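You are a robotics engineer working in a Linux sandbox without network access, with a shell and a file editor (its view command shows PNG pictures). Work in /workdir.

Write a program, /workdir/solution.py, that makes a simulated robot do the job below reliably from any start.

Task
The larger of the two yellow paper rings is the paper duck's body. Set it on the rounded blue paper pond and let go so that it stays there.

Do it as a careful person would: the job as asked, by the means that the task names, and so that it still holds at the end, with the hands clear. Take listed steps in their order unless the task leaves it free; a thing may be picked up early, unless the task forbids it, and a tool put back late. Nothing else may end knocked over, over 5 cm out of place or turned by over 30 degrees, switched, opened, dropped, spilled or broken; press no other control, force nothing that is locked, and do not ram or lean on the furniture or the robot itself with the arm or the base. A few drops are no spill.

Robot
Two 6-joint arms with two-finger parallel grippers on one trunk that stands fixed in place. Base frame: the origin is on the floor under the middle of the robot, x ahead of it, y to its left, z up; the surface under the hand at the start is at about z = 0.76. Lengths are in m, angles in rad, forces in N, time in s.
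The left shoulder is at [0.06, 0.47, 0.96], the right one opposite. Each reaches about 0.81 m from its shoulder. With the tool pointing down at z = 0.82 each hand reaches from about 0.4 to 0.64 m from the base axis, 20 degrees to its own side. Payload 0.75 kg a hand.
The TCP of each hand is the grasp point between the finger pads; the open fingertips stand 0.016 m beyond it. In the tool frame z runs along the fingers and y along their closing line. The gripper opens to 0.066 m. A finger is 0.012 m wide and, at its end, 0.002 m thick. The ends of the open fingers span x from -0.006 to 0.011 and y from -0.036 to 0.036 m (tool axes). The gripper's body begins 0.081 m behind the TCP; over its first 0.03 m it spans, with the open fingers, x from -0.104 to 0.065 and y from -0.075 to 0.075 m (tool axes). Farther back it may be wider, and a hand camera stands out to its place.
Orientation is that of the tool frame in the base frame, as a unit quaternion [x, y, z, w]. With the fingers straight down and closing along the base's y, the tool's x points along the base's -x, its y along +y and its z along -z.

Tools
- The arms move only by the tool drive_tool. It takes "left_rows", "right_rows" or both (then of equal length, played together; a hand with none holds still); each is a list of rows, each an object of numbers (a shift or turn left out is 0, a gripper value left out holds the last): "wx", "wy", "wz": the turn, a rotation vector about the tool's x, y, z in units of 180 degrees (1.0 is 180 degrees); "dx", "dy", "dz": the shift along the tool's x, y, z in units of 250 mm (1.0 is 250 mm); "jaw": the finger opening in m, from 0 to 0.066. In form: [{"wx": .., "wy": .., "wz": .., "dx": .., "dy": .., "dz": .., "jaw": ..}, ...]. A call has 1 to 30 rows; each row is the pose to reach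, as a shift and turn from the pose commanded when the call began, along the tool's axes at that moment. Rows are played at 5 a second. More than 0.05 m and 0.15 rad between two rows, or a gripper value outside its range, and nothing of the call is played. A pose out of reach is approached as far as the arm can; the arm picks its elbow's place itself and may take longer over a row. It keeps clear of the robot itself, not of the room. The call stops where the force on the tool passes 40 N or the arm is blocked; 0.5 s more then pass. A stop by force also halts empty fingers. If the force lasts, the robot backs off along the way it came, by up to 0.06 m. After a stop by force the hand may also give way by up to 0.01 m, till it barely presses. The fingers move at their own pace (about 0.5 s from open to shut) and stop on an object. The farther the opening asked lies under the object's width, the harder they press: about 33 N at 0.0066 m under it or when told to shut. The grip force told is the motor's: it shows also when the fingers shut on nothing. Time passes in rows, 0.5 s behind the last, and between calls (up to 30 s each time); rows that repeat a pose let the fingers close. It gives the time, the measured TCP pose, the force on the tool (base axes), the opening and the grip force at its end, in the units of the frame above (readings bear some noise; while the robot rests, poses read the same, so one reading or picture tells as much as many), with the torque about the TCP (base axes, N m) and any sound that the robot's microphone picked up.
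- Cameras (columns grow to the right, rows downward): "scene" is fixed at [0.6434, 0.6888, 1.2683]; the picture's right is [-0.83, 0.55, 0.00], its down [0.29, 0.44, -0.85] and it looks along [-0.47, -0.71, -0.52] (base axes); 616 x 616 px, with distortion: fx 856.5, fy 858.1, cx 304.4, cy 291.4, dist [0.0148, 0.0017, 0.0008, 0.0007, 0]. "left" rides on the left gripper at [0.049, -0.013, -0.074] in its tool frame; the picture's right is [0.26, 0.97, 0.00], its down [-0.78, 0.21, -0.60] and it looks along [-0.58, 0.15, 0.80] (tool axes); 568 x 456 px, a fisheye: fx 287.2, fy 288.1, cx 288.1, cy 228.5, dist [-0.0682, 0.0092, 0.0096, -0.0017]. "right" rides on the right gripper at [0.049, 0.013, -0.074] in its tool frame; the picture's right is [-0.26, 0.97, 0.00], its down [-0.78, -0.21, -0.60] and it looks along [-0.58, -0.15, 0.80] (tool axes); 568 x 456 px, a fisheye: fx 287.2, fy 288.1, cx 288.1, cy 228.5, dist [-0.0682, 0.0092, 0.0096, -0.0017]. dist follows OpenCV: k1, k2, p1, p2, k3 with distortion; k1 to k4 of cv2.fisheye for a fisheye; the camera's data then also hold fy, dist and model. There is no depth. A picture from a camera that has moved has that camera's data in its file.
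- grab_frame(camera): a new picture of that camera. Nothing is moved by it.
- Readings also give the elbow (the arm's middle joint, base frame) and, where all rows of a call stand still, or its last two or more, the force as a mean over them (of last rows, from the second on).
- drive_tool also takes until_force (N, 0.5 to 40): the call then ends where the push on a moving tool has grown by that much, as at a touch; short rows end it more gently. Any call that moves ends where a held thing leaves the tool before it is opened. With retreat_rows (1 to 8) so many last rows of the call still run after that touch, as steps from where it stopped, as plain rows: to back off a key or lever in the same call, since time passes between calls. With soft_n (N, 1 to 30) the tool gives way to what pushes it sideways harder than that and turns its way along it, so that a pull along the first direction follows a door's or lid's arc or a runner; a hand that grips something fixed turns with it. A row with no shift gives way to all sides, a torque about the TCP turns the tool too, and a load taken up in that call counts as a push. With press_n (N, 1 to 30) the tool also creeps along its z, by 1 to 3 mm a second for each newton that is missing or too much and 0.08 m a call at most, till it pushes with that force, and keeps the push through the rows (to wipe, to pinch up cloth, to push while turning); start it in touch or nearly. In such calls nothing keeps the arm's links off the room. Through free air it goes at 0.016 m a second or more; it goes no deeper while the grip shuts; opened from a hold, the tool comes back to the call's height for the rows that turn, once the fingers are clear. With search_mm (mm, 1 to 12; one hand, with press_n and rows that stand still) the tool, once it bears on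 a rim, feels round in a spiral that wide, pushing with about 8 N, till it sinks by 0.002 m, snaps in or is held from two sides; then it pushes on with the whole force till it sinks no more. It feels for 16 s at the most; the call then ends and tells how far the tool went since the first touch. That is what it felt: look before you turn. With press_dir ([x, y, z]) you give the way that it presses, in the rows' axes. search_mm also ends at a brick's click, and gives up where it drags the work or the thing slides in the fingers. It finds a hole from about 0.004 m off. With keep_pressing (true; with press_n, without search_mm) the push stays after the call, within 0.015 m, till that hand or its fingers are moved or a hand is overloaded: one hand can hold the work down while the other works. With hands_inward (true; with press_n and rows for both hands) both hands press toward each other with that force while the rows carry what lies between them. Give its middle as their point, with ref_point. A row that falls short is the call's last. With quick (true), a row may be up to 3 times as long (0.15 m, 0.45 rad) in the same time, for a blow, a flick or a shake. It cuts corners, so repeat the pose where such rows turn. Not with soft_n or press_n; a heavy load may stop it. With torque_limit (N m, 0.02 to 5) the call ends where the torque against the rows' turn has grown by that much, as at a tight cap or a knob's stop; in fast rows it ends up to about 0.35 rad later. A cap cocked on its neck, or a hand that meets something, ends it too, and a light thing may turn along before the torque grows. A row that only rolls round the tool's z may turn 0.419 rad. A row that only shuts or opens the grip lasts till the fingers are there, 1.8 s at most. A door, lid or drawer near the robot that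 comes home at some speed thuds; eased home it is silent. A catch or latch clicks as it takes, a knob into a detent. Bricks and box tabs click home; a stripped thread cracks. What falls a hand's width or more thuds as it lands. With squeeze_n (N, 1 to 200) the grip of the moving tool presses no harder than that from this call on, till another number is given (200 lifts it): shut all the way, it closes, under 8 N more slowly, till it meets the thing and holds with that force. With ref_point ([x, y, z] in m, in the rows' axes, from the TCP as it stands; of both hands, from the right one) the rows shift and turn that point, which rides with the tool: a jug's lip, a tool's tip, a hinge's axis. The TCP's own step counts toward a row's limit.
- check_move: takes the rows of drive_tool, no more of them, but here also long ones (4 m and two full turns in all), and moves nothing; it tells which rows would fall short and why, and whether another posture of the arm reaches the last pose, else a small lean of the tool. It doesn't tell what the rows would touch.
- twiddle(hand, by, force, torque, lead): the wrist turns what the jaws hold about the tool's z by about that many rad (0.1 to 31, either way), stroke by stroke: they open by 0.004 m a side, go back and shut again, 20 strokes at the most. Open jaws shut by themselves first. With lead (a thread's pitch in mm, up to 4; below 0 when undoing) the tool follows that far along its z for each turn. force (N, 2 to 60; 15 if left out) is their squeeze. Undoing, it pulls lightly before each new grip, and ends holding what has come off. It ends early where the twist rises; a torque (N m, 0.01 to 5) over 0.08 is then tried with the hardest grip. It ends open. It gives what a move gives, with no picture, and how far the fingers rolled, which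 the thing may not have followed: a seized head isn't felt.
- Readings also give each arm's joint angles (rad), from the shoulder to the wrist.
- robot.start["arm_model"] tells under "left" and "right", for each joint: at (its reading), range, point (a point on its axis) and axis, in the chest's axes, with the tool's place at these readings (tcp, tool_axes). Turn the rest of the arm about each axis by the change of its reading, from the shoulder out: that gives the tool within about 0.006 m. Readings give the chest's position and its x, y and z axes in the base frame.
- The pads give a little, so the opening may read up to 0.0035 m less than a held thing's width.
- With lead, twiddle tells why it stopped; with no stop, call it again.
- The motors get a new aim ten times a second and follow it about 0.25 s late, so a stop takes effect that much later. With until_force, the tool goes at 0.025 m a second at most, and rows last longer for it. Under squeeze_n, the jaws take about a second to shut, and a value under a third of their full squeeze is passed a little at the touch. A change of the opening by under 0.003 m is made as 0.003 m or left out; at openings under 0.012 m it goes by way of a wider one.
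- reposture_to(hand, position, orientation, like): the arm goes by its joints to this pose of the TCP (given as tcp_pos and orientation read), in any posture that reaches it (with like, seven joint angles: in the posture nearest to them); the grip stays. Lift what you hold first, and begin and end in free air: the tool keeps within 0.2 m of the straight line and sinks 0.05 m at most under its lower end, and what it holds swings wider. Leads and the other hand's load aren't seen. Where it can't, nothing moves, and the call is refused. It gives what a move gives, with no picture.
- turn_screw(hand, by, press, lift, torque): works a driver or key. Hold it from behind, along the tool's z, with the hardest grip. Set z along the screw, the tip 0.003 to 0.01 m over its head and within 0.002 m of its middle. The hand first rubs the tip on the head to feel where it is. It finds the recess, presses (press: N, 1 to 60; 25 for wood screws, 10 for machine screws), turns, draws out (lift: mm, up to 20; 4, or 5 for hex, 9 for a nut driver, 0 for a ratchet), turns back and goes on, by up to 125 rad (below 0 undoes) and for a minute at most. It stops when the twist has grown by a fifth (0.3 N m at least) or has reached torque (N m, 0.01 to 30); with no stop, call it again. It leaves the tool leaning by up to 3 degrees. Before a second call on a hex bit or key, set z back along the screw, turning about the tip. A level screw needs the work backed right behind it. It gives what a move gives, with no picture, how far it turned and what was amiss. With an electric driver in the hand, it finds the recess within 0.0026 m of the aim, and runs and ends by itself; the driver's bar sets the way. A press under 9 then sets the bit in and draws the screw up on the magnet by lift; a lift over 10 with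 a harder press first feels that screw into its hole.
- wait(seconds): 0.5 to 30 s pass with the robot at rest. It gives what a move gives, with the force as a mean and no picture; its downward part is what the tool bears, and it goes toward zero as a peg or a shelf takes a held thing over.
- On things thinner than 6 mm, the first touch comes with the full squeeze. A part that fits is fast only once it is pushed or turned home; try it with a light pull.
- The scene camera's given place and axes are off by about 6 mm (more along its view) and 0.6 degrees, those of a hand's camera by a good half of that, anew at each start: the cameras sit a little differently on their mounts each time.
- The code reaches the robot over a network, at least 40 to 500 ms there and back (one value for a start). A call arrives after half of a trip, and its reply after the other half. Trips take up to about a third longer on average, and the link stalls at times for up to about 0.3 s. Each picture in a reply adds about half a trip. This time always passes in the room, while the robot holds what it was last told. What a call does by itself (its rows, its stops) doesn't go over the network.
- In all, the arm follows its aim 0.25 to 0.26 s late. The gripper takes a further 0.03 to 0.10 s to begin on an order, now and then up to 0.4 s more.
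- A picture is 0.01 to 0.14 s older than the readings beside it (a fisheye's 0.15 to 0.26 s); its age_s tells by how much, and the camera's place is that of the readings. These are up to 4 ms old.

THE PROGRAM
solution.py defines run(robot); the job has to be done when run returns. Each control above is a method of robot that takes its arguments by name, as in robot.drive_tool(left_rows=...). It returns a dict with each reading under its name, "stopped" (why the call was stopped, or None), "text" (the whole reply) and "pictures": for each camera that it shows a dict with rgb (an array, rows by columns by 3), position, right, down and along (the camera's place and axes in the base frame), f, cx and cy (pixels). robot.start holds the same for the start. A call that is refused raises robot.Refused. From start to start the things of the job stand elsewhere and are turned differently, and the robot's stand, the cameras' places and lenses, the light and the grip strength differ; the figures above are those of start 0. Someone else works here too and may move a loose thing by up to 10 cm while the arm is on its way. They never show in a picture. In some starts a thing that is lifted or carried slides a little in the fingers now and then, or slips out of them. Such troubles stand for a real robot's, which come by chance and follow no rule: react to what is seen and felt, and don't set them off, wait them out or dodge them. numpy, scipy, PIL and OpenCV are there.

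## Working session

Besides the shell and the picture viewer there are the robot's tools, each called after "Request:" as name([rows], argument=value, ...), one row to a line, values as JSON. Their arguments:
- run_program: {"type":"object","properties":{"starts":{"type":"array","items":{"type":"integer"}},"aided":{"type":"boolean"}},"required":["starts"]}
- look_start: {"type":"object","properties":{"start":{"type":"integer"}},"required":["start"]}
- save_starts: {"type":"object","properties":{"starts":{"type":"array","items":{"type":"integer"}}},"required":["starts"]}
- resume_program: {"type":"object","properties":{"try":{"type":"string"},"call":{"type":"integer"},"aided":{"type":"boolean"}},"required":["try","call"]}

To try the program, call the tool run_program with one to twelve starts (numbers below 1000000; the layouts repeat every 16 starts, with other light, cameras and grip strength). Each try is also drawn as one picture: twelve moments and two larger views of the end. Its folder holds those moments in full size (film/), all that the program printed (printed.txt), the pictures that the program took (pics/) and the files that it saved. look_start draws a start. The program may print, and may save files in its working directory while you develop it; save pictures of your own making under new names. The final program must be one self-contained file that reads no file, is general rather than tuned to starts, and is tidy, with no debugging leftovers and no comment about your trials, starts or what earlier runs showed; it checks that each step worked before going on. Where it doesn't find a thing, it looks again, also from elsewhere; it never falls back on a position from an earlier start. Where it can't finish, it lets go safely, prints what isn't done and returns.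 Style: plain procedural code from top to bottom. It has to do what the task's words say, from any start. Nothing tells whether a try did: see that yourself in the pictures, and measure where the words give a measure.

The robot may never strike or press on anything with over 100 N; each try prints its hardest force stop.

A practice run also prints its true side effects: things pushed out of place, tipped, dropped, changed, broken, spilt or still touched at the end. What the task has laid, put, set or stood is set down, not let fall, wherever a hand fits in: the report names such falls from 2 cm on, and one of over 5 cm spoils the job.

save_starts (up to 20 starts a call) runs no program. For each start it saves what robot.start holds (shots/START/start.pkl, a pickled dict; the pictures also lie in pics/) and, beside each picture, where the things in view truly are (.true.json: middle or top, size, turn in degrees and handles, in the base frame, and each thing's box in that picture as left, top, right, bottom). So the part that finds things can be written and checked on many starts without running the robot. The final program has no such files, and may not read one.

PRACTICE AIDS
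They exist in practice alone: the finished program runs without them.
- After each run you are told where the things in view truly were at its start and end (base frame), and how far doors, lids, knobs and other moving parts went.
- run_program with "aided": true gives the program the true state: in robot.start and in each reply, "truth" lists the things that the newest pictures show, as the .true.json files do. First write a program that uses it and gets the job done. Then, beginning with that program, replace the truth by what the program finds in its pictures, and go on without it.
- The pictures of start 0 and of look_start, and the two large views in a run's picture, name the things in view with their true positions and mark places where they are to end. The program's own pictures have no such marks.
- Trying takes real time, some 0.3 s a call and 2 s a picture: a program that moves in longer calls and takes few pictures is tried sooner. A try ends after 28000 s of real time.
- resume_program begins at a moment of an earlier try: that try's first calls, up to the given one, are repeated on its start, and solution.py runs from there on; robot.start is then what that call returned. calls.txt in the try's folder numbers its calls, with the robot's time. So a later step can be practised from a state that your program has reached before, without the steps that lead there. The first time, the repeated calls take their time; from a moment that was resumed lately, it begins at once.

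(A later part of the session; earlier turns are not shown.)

Request:
run_program(starts=[1,3,5,7,9,11], aided=true)

```text
start 1: the program ran to its end; ended at 85 s after 50 calls; force stops 0; side effects: none; picture: runs/006_start1/film.png
truly, at the start (base frame, m): large paper ring middle [0.363, 0.07, 0.786], its own corners [[0.368, 0.041, 0.762], [0.355, 0.043, 0.76], [0.361, 0.099, 0.76], [0.375, 0.097, 0.762]], 33% lying open; blue paper pond middle [0.375, 0.27, 0.76], its own corners [[0.32, 0.23, 0.76], [0.423, 0.228, 0.76], [0.42, 0.315, 0.76], [0.318, 0.306, 0.76]], 100% lying open; eraser middle [0.28, 0.002, 0.766], turned -90.0 degrees; small paper ring middle [0.343, -0.08, 0.78], its own corners [[0.349, -0.108, 0.762], [0.336, -0.107, 0.76], [0.341, -0.052, 0.76], [0.354, -0.054, 0.762]], 33% lying open; short paper strip middle [0.67, 0.285, 0.76], its own corners [[0.59, 0.262, 0.76], [0.748, 0.253, 0.76], [0.75, 0.308, 0.76], [0.593, 0.316, 0.76]], 100% lying open; yellow paper sheet middle [0.698, -0.037, 0.76], its own corners [[0.61, 0.067, 0.76], [0.594, -0.122, 0.76], [0.783, -0.14, 0.76], [0.804, 0.046, 0.76]], 100% lying open; steel ruler middle [0.708, -0.089, 0.76], turned 177.0 degrees; long paper strip middle [0.67, 0.195, 0.76], its own corners [[0.573, 0.162, 0.76], [0.77, 0.173, 0.76], [0.767, 0.227, 0.76], [0.57, 0.217, 0.76]], 100% lying open
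truly, at the end (base frame, m): large paper ring middle [0.37, 0.272, 0.786], its own corners [[0.376, 0.242, 0.762], [0.362, 0.244, 0.76], [0.369, 0.3, 0.76], [0.383, 0.298, 0.762]], 34% lying open; blue paper pond middle [0.375, 0.27, 0.76], its own corners [[0.32, 0.23, 0.76], [0.423, 0.228, 0.76], [0.42, 0.315, 0.76], [0.318, 0.306, 0.76]], 100% lying open; eraser middle [0.28, 0.002, 0.766], turned -90.0 degrees; short paper strip middle [0.67, 0.285, 0.76], its own corners [[0.59, 0.262, 0.76], [0.748, 0.253, 0.76], [0.75, 0.308, 0.76], [0.593, 0.316, 0.76]], 100% lying open; long paper strip middle [0.67, 0.195, 0.76], its own corners [[0.573, 0.162, 0.76], [0.77, 0.173, 0.76], [0.767, 0.227, 0.76], [0.57, 0.217, 0.76]], 100% lying open; small paper ring middle [0.343, -0.08, 0.78], its own corners [[0.349, -0.108, 0.762], [0.336, -0.107, 0.76], [0.341, -0.052, 0.76], [0.354, -0.054, 0.762]], 33% lying open; glue bottle middle [0.686, -0.399, 0.772], turned -107.0 degrees; paper beak middle [0.535, -0.665, 0.761], its own corners [[0.524, -0.651, 0.761], [0.531, -0.682, 0.761], [0.546, -0.679, 0.761], [0.539, -0.648, 0.761]], 100% lying open; pencil middle [0.679, -0.488, 0.764], turned 128.0 degrees; orange paper sheet middle [0.7, -0.267, 0.76], its own corners [[0.588, -0.129, 0.76], [0.537, -0.332, 0.76], [0.812, -0.406, 0.76], [0.861, -0.199, 0.76]], 100% lying open
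the ring lies 3 mm from the pond's middle
done: the large ring rests on the pond

start 3: the program ran to its end; ended at 64 s after 52 calls; force stops 0; side effects: none; picture: runs/006_start3/film.png
truly, at the start (base frame, m): large paper ring middle [0.363, 0.12, 0.786], its own corners [[0.368, 0.091, 0.762], [0.355, 0.093, 0.76], [0.361, 0.149, 0.76], [0.375, 0.147, 0.762]], 33% lying open; blue paper pond middle [0.375, 0.32, 0.76], its own corners [[0.32, 0.28, 0.76], [0.423, 0.278, 0.76], [0.42, 0.365, 0.76], [0.317, 0.356, 0.76]], 100% lying open; small paper ring middle [0.343, -0.03, 0.78], its own corners [[0.349, -0.058, 0.762], [0.336, -0.056, 0.76], [0.341, -0.002, 0.76], [0.354, -0.003, 0.762]], 33% lying open; eraser middle [0.43, 0.2, 0.766], turned -90.0 degrees; yellow paper sheet middle [0.698, 0.013, 0.76], its own corners [[0.61, 0.117, 0.76], [0.594, -0.072, 0.76], [0.783, -0.089, 0.76], [0.804, 0.096, 0.76]], 100% lying open; steel ruler middle [0.708, -0.039, 0.76], turned 177.0 degrees; short paper strip middle [0.67, 0.335, 0.76], its own corners [[0.59, 0.312, 0.76], [0.747, 0.303, 0.76], [0.75, 0.358, 0.76], [0.593, 0.367, 0.76]], 100% lying open; long paper strip middle [0.67, 0.245, 0.76], its own corners [[0.573, 0.212, 0.76], [0.77, 0.223, 0.76], [0.767, 0.278, 0.76], [0.57, 0.267, 0.76]], 100% lying open
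truly, at the end (base frame, m): large paper ring middle [0.372, 0.322, 0.786], its own corners [[0.377, 0.293, 0.762], [0.364, 0.295, 0.76], [0.371, 0.351, 0.76], [0.384, 0.349, 0.762]], 33% lying open; blue paper pond middle [0.373, 0.321, 0.76], its own corners [[0.318, 0.281, 0.76], [0.421, 0.279, 0.76], [0.418, 0.366, 0.76], [0.315, 0.358, 0.76]], 100% lying open; eraser middle [0.43, 0.2, 0.766], turned -90.0 degrees; short paper strip middle [0.67, 0.335, 0.76], its own corners [[0.59, 0.312, 0.76], [0.747, 0.303, 0.76], [0.75, 0.358, 0.76], [0.593, 0.367, 0.76]], 100% lying open; long paper strip middle [0.67, 0.245, 0.76], its own corners [[0.573, 0.212, 0.76], [0.77, 0.223, 0.76], [0.767, 0.278, 0.76], [0.57, 0.267, 0.76]], 100% lying open; small paper ring middle [0.343, -0.03, 0.78], its own corners [[0.349, -0.058, 0.762], [0.336, -0.056, 0.76], [0.341, -0.002, 0.76], [0.354, -0.003, 0.762]], 33% lying open; glue bottle middle [0.686, -0.349, 0.772], turned -107.0 degrees; pencil middle [0.679, -0.437, 0.764], turned 128.0 degrees; clear cap middle [0.712, -0.394, 0.766], turned -110.0 degrees
the ring lies 2 mm from the pond's middle
done: the large ring rests on the pond

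start 5: the program ran to its end; ended at 74 s after 55 calls; force stops 0; side effects: none; picture: runs/006_start5/film.png
truly, at the start (base frame, m): large paper ring middle [0.363, 0.07, 0.786], its own corners [[0.368, 0.041, 0.762], [0.355, 0.043, 0.76], [0.361, 0.099, 0.76], [0.375, 0.097, 0.762]], 33% lying open; blue paper pond middle [0.375, 0.27, 0.76], its own corners [[0.32, 0.23, 0.76], [0.423, 0.228, 0.76], [0.42, 0.315, 0.76], [0.318, 0.306, 0.76]], 100% lying open; small paper ring middle [0.343, -0.08, 0.78], its own corners [[0.349, -0.108, 0.762], [0.336, -0.107, 0.76], [0.341, -0.052, 0.76], [0.354, -0.054, 0.762]], 33% lying open; eraser middle [0.28, 0.094, 0.766], turned -90.0 degrees; yellow paper sheet middle [0.698, -0.037, 0.76], its own corners [[0.61, 0.067, 0.76], [0.594, -0.122, 0.76], [0.783, -0.14, 0.76], [0.804, 0.046, 0.76]], 100% lying open; short paper strip middle [0.67, 0.285, 0.76], its own corners [[0.59, 0.262, 0.76], [0.748, 0.253, 0.76], [0.75, 0.308, 0.76], [0.593, 0.316, 0.76]], 100% lying open; steel ruler middle [0.708, -0.089, 0.76], turned 177.0 degrees; long paper strip middle [0.67, 0.195, 0.76], its own corners [[0.573, 0.162, 0.76], [0.77, 0.173, 0.76], [0.767, 0.227, 0.76], [0.57, 0.217, 0.76]], 100% lying open
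truly, at the end (base frame, m): large paper ring middle [0.377, 0.272, 0.786], its own corners [[0.383, 0.243, 0.762], [0.369, 0.245, 0.76], [0.376, 0.301, 0.76], [0.389, 0.299, 0.762]], 33% lying open; blue paper pond middle [0.374, 0.271, 0.76], its own corners [[0.319, 0.231, 0.76], [0.422, 0.229, 0.76], [0.419, 0.316, 0.76], [0.316, 0.307, 0.76]], 100% lying open; eraser middle [0.28, 0.094, 0.766], turned -90.0 degrees; short paper strip middle [0.67, 0.285, 0.76], its own corners [[0.59, 0.262, 0.76], [0.748, 0.253, 0.76], [0.75, 0.308, 0.76], [0.593, 0.316, 0.76]], 100% lying open; long paper strip middle [0.67, 0.195, 0.76], its own corners [[0.573, 0.162, 0.76], [0.77, 0.173, 0.76], [0.767, 0.227, 0.76], [0.57, 0.217, 0.76]], 100% lying open; small paper ring middle [0.343, -0.08, 0.78], its own corners [[0.349, -0.108, 0.762], [0.336, -0.107, 0.76], [0.341, -0.052, 0.76], [0.354, -0.054, 0.762]], 33% lying open; glue bottle middle [0.686, -0.399, 0.772], turned -107.0 degrees; pencil middle [0.679, -0.488, 0.764], turned 128.0 degrees; orange paper sheet middle [0.7, -0.267, 0.76], its own corners [[0.588, -0.129, 0.76], [0.537, -0.332, 0.76], [0.812, -0.406, 0.76], [0.861, -0.199, 0.76]], 100% lying open; clear cap middle [0.712, -0.444, 0.766], turned -110.0 degrees
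the ring lies 3 mm from the pond's middle
done: the large ring rests on the pond

start 7: the program ran to its end; ended at 71 s after 53 calls; force stops 0; side effects: none; picture: runs/006_start7/film.png
truly, at the start (base frame, m): large paper ring middle [0.363, 0.07, 0.786], its own corners [[0.368, 0.041, 0.762], [0.355, 0.043, 0.76], [0.361, 0.099, 0.76], [0.375, 0.097, 0.762]], 33% lying open; blue paper pond middle [0.375, 0.27, 0.76], its own corners [[0.32, 0.23, 0.76], [0.423, 0.228, 0.76], [0.42, 0.315, 0.76], [0.318, 0.306, 0.76]], 100% lying open; small paper ring middle [0.343, -0.08, 0.78], its own corners [[0.349, -0.108, 0.762], [0.336, -0.107, 0.76], [0.341, -0.052, 0.76], [0.354, -0.054, 0.762]], 33% lying open; eraser middle [0.431, 0.15, 0.766], turned -90.0 degrees; short paper strip middle [0.67, 0.285, 0.76], its own corners [[0.59, 0.262, 0.76], [0.748, 0.253, 0.76], [0.75, 0.308, 0.76], [0.593, 0.316, 0.76]], 100% lying open; yellow paper sheet middle [0.698, -0.037, 0.76], its own corners [[0.61, 0.067, 0.76], [0.594, -0.122, 0.76], [0.783, -0.14, 0.76], [0.804, 0.046, 0.76]], 100% lying open; long paper strip middle [0.67, 0.195, 0.76], its own corners [[0.573, 0.162, 0.76], [0.77, 0.173, 0.76], [0.767, 0.227, 0.76], [0.57, 0.217, 0.76]], 100% lying open; steel ruler middle [0.708, -0.089, 0.76], turned 177.0 degrees
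truly, at the end (base frame, m): large paper ring middle [0.375, 0.273, 0.786], its own corners [[0.381, 0.243, 0.762], [0.367, 0.245, 0.76], [0.373, 0.301, 0.76], [0.387, 0.3, 0.762]], 33% lying open; blue paper pond middle [0.374, 0.271, 0.76], its own corners [[0.319, 0.23, 0.76], [0.423, 0.229, 0.76], [0.419, 0.316, 0.76], [0.316, 0.307, 0.76]], 100% lying open; eraser middle [0.431, 0.15, 0.766], turned -90.0 degrees; short paper strip middle [0.67, 0.285, 0.76], its own corners [[0.59, 0.262, 0.76], [0.748, 0.253, 0.76], [0.75, 0.308, 0.76], [0.593, 0.316, 0.76]], 100% lying open; long paper strip middle [0.67, 0.195, 0.76], its own corners [[0.573, 0.162, 0.76], [0.77, 0.173, 0.76], [0.767, 0.227, 0.76], [0.57, 0.217, 0.76]], 100% lying open; small paper ring middle [0.343, -0.08, 0.78], its own corners [[0.349, -0.108, 0.762], [0.336, -0.107, 0.76], [0.341, -0.052, 0.76], [0.354, -0.054, 0.762]], 33% lying open; glue bottle middle [0.686, -0.399, 0.772], turned -107.0 degrees; pencil middle [0.679, -0.488, 0.764], turned 128.0 degrees; orange paper sheet middle [0.7, -0.267, 0.76], its own corners [[0.588, -0.129, 0.76], [0.537, -0.332, 0.76], [0.812, -0.406, 0.76], [0.861, -0.199, 0.76]], 100% lying open
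the ring lies 2 mm from the pond's middle
done: the large ring rests on the pond

start 9: the program ran to its end; ended at 64 s after 50 calls; force stops 0; side effects: none; picture: runs/006_start9/film.png
truly, at the start (base frame, m): large paper ring middle [0.363, 0.07, 0.786], its own corners [[0.368, 0.041, 0.762], [0.355, 0.043, 0.76], [0.361, 0.099, 0.76], [0.375, 0.097, 0.762]], 33% lying open; blue paper pond middle [0.375, 0.27, 0.76], its own corners [[0.32, 0.23, 0.76], [0.423, 0.228, 0.76], [0.42, 0.315, 0.76], [0.318, 0.306, 0.76]], 100% lying open; small paper ring middle [0.343, -0.08, 0.78], its own corners [[0.349, -0.108, 0.762], [0.336, -0.107, 0.76], [0.341, -0.052, 0.76], [0.354, -0.054, 0.762]], 33% lying open; eraser middle [0.344, 0.15, 0.766], turned -90.0 degrees; yellow paper sheet middle [0.698, -0.037, 0.76], its own corners [[0.61, 0.067, 0.76], [0.594, -0.122, 0.76], [0.783, -0.14, 0.76], [0.804, 0.046, 0.76]], 100% lying open; steel ruler middle [0.708, -0.089, 0.76], turned 177.0 degrees; short paper strip middle [0.67, 0.285, 0.76], its own corners [[0.59, 0.262, 0.76], [0.748, 0.253, 0.76], [0.75, 0.308, 0.76], [0.593, 0.316, 0.76]], 100% lying open; long paper strip middle [0.67, 0.195, 0.76], its own corners [[0.573, 0.162, 0.76], [0.77, 0.173, 0.76], [0.767, 0.227, 0.76], [0.57, 0.217, 0.76]], 100% lying open
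truly, at the end (base frame, m): large paper ring middle [0.377, 0.276, 0.786], its own corners [[0.383, 0.247, 0.762], [0.369, 0.249, 0.76], [0.374, 0.305, 0.76], [0.388, 0.304, 0.762]], 33% lying open; blue paper pond middle [0.375, 0.27, 0.76], its own corners [[0.32, 0.23, 0.76], [0.423, 0.228, 0.76], [0.42, 0.315, 0.76], [0.318, 0.306, 0.76]], 100% lying open; eraser middle [0.344, 0.15, 0.766], turned -90.0 degrees; short paper strip middle [0.67, 0.285, 0.76], its own corners [[0.59, 0.262, 0.76], [0.748, 0.253, 0.76], [0.75, 0.308, 0.76], [0.593, 0.316, 0.76]], 100% lying open; long paper strip middle [0.67, 0.195, 0.76], its own corners [[0.573, 0.162, 0.76], [0.77, 0.173, 0.76], [0.767, 0.227, 0.76], [0.57, 0.217, 0.76]], 100% lying open; small paper ring middle [0.343, -0.08, 0.78], its own corners [[0.349, -0.108, 0.762], [0.336, -0.107, 0.76], [0.341, -0.052, 0.76], [0.354, -0.054, 0.762]], 33% lying open; glue bottle middle [0.686, -0.399, 0.772], turned -107.0 degrees; paper beak middle [0.535, -0.665, 0.761], its own corners [[0.524, -0.651, 0.761], [0.531, -0.682, 0.761], [0.546, -0.679, 0.761], [0.539, -0.648, 0.761]], 100% lying open; pencil middle [0.679, -0.488, 0.764], turned 128.0 degrees; orange paper sheet middle [0.7, -0.267, 0.76], its own corners [[0.588, -0.129, 0.76], [0.537, -0.332, 0.76], [0.812, -0.406, 0.76], [0.861, -0.199, 0.76]], 100% lying open
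the ring lies 3 mm from the pond's middle
done: the large ring rests on the pond

start 11: the program ran to its end; ended at 66 s after 54 calls; force stops 0; side effects: none; picture: runs/006_start11/film.png
truly, at the start (base frame, m): large paper ring middle [0.363, 0.07, 0.786], its own corners [[0.368, 0.041, 0.762], [0.355, 0.043, 0.76], [0.361, 0.099, 0.76], [0.375, 0.097, 0.762]], 33% lying open; blue paper pond middle [0.375, 0.27, 0.76], its own corners [[0.32, 0.23, 0.76], [0.423, 0.228, 0.76], [0.42, 0.315, 0.76], [0.318, 0.306, 0.76]], 100% lying open; small paper ring middle [0.343, -0.08, 0.78], its own corners [[0.349, -0.108, 0.762], [0.336, -0.107, 0.76], [0.341, -0.052, 0.76], [0.354, -0.054, 0.762]], 33% lying open; eraser middle [0.28, 0.122, 0.766], turned -90.0 degrees; short paper strip middle [0.67, 0.285, 0.76], its own corners [[0.59, 0.262, 0.76], [0.748, 0.253, 0.76], [0.75, 0.308, 0.76], [0.593, 0.316, 0.76]], 100% lying open; long paper strip middle [0.67, 0.195, 0.76], its own corners [[0.573, 0.162, 0.76], [0.77, 0.173, 0.76], [0.767, 0.227, 0.76], [0.57, 0.217, 0.76]], 100% lying open; yellow paper sheet middle [0.698, -0.037, 0.76], its own corners [[0.61, 0.067, 0.76], [0.594, -0.122, 0.76], [0.783, -0.14, 0.76], [0.804, 0.046, 0.76]], 100% lying open; steel ruler middle [0.708, -0.089, 0.76], turned 177.0 degrees
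truly, at the end (base frame, m): large paper ring middle [0.378, 0.274, 0.786], its own corners [[0.384, 0.245, 0.762], [0.37, 0.247, 0.76], [0.376, 0.303, 0.76], [0.39, 0.301, 0.762]], 33% lying open; blue paper pond middle [0.375, 0.27, 0.76], its own corners [[0.32, 0.23, 0.76], [0.423, 0.228, 0.76], [0.42, 0.315, 0.76], [0.318, 0.306, 0.76]], 100% lying open; eraser middle [0.28, 0.122, 0.766], turned -90.0 degrees; short paper strip middle [0.67, 0.285, 0.76], its own corners [[0.59, 0.262, 0.76], [0.748, 0.253, 0.76], [0.75, 0.308, 0.76], [0.593, 0.316, 0.76]], 100% lying open; long paper strip middle [0.67, 0.195, 0.76], its own corners [[0.573, 0.162, 0.76], [0.77, 0.173, 0.76], [0.767, 0.227, 0.76], [0.57, 0.217, 0.76]], 100% lying open; small paper ring middle [0.343, -0.08, 0.78], its own corners [[0.349, -0.108, 0.762], [0.336, -0.107, 0.76], [0.341, -0.052, 0.76], [0.354, -0.054, 0.762]], 33% lying open; glue bottle middle [0.686, -0.399, 0.772], turned -107.0 degrees; pencil middle [0.679, -0.488, 0.764], turned 128.0 degrees; orange paper sheet middle [0.7, -0.267, 0.76], its own corners [[0.588, -0.129, 0.76], [0.537, -0.332, 0.76], [0.812, -0.406, 0.76], [0.861, -0.199, 0.76]], 100% lying open; clear cap middle [0.712, -0.444, 0.766], turned -110.0 degrees
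the ring lies 2 mm from the pond's middle
done: the large ring rests on the pond
```

```bash
cd /workdir; tail -22 runs/006_start3/dbg.txt | cut -c1-140; for s in 1 3 5 7 9 11; do echo == $s; grep -B1 -E "stage 0 |DBG before|DBG opened" runs/006_start$s/dbg.txt | grep -v "^--" | cut -c1-110 | grep -v "DBG [bo]"; grep -A1 -m1 -B1 "DBG held" runs/006_start$s/dbg.txt | head -2| cut -c1-130; done
```

```text
DBG held [-1.6  0.  -3.4] axis [ 1.    0.   -0.05] seen 0.67 overlap 0.98 filled 0.98 tcp [0.3735 0.3263 0.8013]
   mv left 37 t 45.9 rows 3 [0.3729, 0.3258, 0.7958] 0.048 
   mv left 38 t 47.2 rows 4 [0.3751, 0.3243, 0.7896] 0.048 
   mv left 39 t 48.5 rows 3 [0.371, 0.3267, 0.7854] 0.048 
   true 40 [0.3705 0.3225 0.788 ] 0.824 seam [0.762, 0.76, 0.76, 0.762] [[0.373, 0.321]]
DBG before opening 
   mv left 41 t 51.0 rows 5 [0.3707, 0.3266, 0.785] 0.066 
   true 42 [0.3715 0.3225 0.7895] 0.818 seam [0.762, 0.76, 0.76, 0.762] [[0.373, 0.321]]
DBG opened 
   mv left 43 t 52.3 rows 3 [0.3685, 0.3272, 0.7851] 0.066 
   mv left 44 t 53.5 rows 3 [0.3676, 0.3277, 0.7851] 0.066 
   mv left 45 t 54.7 rows 3 [0.3691, 0.3281, 0.7868] 0.066 
   mv left 46 t 55.9 rows 3 [0.3702, 0.3277, 0.7915] 0.066 
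   mv left 47 t 57.2 rows 4 [0.3721, 0.3253, 0.8024] 0.066 
   mv left 48 t 58.8 rows 5 [0.3703, 0.3264, 0.8214] 0.066 
   mv left 49 t 60.4 rows 5 [0.3708, 0.3255, 0.8611] 0.066 
   mv left 50 t 61.8 rows 4 [0.3726, 0.3247, 0.8996] 0.066 
   true 52 [0.3715 0.3225 0.789 ] 0.818 seam [0.762, 0.76, 0.76, 0.762] [[0.373, 0.321]]
DBG check fisheye (array([0.36809466, 0.32686517, 0.7851669 ]), np.float64(1.0)) [0.36664976 0.3276267 ]
the ring lies 2 mm from the pond's middle
DBG mount [[-0.8, 0.7, 5.2], [-0.7, 1.1, 4.9], [-0.6, 0.9, 4.8], [-0.9, 1.0, 6.1]] {'radius': np.float64(0.029116490416956103), 'length': np
done: the large ring rests on the pond
== 1
   true 16 [0.3625 0.0702 0.789 ] 0.818 seam [0.762, 0.76, 0.76, 0.762] [[0.375, 0.27]]
DBG stage 0 off -3.1 1.0 -2.5 centre [0.3661 0.0758 0.7857] axis [0.131 0.991 0.032] seen 0.71 ex 0.77 fill 0.
   true 37 [0.3702 0.2712 0.7915] 0.825 seam [0.762, 0.76, 0.76, 0.762] [[0.375, 0.27]]
   true 39 [0.3705 0.2715 0.789 ] 0.818 seam [0.762, 0.76, 0.76, 0.762] [[0.375, 0.27]]
   true 18 [0.3625 0.07   0.7928] 0.826 seam [0.762, 0.76, 0.76, 0.762] [[0.375, 0.27]]
DBG held [-2.5  0.4 -4.8] axis [ 1.    0.02 -0.03] seen 0.60 overlap 0.99 filled 0.99 tcp [0.3662 0.0779 0.7843]
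== 3
   true 17 [0.3625 0.1205 0.789 ] 0.818 seam [0.762, 0.76, 0.76, 0.762] [[0.375, 0.32]]
DBG stage 0 off -1.3 2.3 -1.1 centre [0.3653 0.1263 0.7873] axis [0.125 0.991 0.036] seen 0.83 ex 0.81 fill 1.
   true 40 [0.3705 0.3225 0.788 ] 0.824 seam [0.762, 0.76, 0.76, 0.762] [[0.373, 0.321]]
   true 42 [0.3715 0.3225 0.7895] 0.818 seam [0.762, 0.76, 0.76, 0.762] [[0.373, 0.321]]
   true 19 [0.3605 0.1205 0.7925] 0.825 seam [0.762, 0.76, 0.76, 0.762] [[0.375, 0.32]]
DBG held [-0.7 -0.3 -4. ] axis [ 1.   -0.   -0.02] seen 0.63 overlap 0.99 filled 0.98 tcp [0.3635 0.1277 0.7866]
== 5
   true 20 [0.3625 0.0702 0.789 ] 0.818 seam [0.762, 0.76, 0.76, 0.762] [[0.375, 0.27]]
DBG stage 0 off 0.9 0.1 0.6 centre [0.3643 0.0684 0.7863] axis [0.151 0.988 0.021] seen 0.78 ex 0.75 fill 0.99
   true 43 [0.3762 0.2725 0.7917] 0.824 seam [0.762, 0.76, 0.76, 0.762] [[0.374, 0.271]]
   true 45 [0.377  0.2725 0.789 ] 0.818 seam [0.762, 0.76, 0.76, 0.762] [[0.374, 0.271]]
   true 22 [0.3635 0.071  0.792 ] 0.825 seam [0.762, 0.76, 0.76, 0.762] [[0.375, 0.27]]
DBG held [ 0.6  1.1 -4.2] axis [ 1.    0.01 -0.01] seen 0.57 overlap 0.97 filled 0.99 tcp [0.3637 0.0686 0.7861]
== 7
   true 16 [0.3625 0.0702 0.789 ] 0.818 seam [0.762, 0.76, 0.76, 0.762] [[0.375, 0.27]]
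DBG stage 0 off 0.9 -0.7 0.4 centre [0.3632 0.0696 0.787 ] axis [0.147 0.989 0.023] seen 0.72 ex 0.74 fill 1.0
   true 40 [0.3748 0.272  0.7917] 0.824 seam [0.762, 0.76, 0.76, 0.762] [[0.374, 0.271]]
   true 42 [0.375  0.2725 0.7895] 0.818 seam [0.762, 0.76, 0.76, 0.762] [[0.374, 0.271]]
   true 18 [0.3628 0.07   0.792 ] 0.825 seam [0.762, 0.76, 0.76, 0.762] [[0.375, 0.27]]
DBG held [ 0.6  0.4 -2.5] axis [ 1.   -0.   -0.03] seen 0.59 overlap 0.98 filled 0.99 tcp [0.363  0.0689 0.7881]
== 9
   true 18 [0.3625 0.0702 0.789 ] 0.818 seam [0.762, 0.76, 0.76, 0.762] [[0.375, 0.27]]
DBG stage 0 off -1.1 0.1 -0.2 centre [0.3648 0.0728 0.7858] axis [0.155 0.986 0.06 ] seen 0.78 ex 0.75 fill 1.
   true 38 [0.3772 0.2755 0.79  ] 0.825 seam [0.762, 0.76, 0.76, 0.762] [[0.375, 0.27]]
   true 40 [0.3765 0.2765 0.789 ] 0.818 seam [0.762, 0.76, 0.76, 0.762] [[0.375, 0.27]]
   true 20 [0.364  0.0687 0.794 ] 0.826 seam [0.762, 0.76, 0.76, 0.762] [[0.375, 0.27]]
DBG held [-1.2 -0.4 -2.3] axis [ 1.    0.   -0.09] seen 0.58 overlap 1.00 filled 0.99 tcp [0.3662 0.072  0.7871]
== 11
   true 19 [0.3623 0.0702 0.789 ] 0.818 seam [0.762, 0.76, 0.76, 0.762] [[0.375, 0.27]]
DBG stage 0 off 1.3 -0.7 1.0 centre [0.3596 0.0617 0.786 ] axis [0.132 0.991 0.019] seen 0.84 ex 1.00 fill 0.9
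   true 42 [0.3768 0.275  0.7885] 0.825 seam [0.762, 0.76, 0.76, 0.762] [[0.375, 0.27]]
   true 44 [0.3778 0.274  0.789 ] 0.818 seam [0.762, 0.76, 0.76, 0.762] [[0.375, 0.27]]
   true 21 [0.3632 0.0705 0.7925] 0.825 seam [0.762, 0.76, 0.76, 0.762] [[0.375, 0.27]]
DBG held [ 2.9 -2.3 -8.9] axis [ 1.   -0.02  0.01] seen 0.36 overlap 0.98 filled 0.93 tcp [0.3598 0.0608 0.7869]
```

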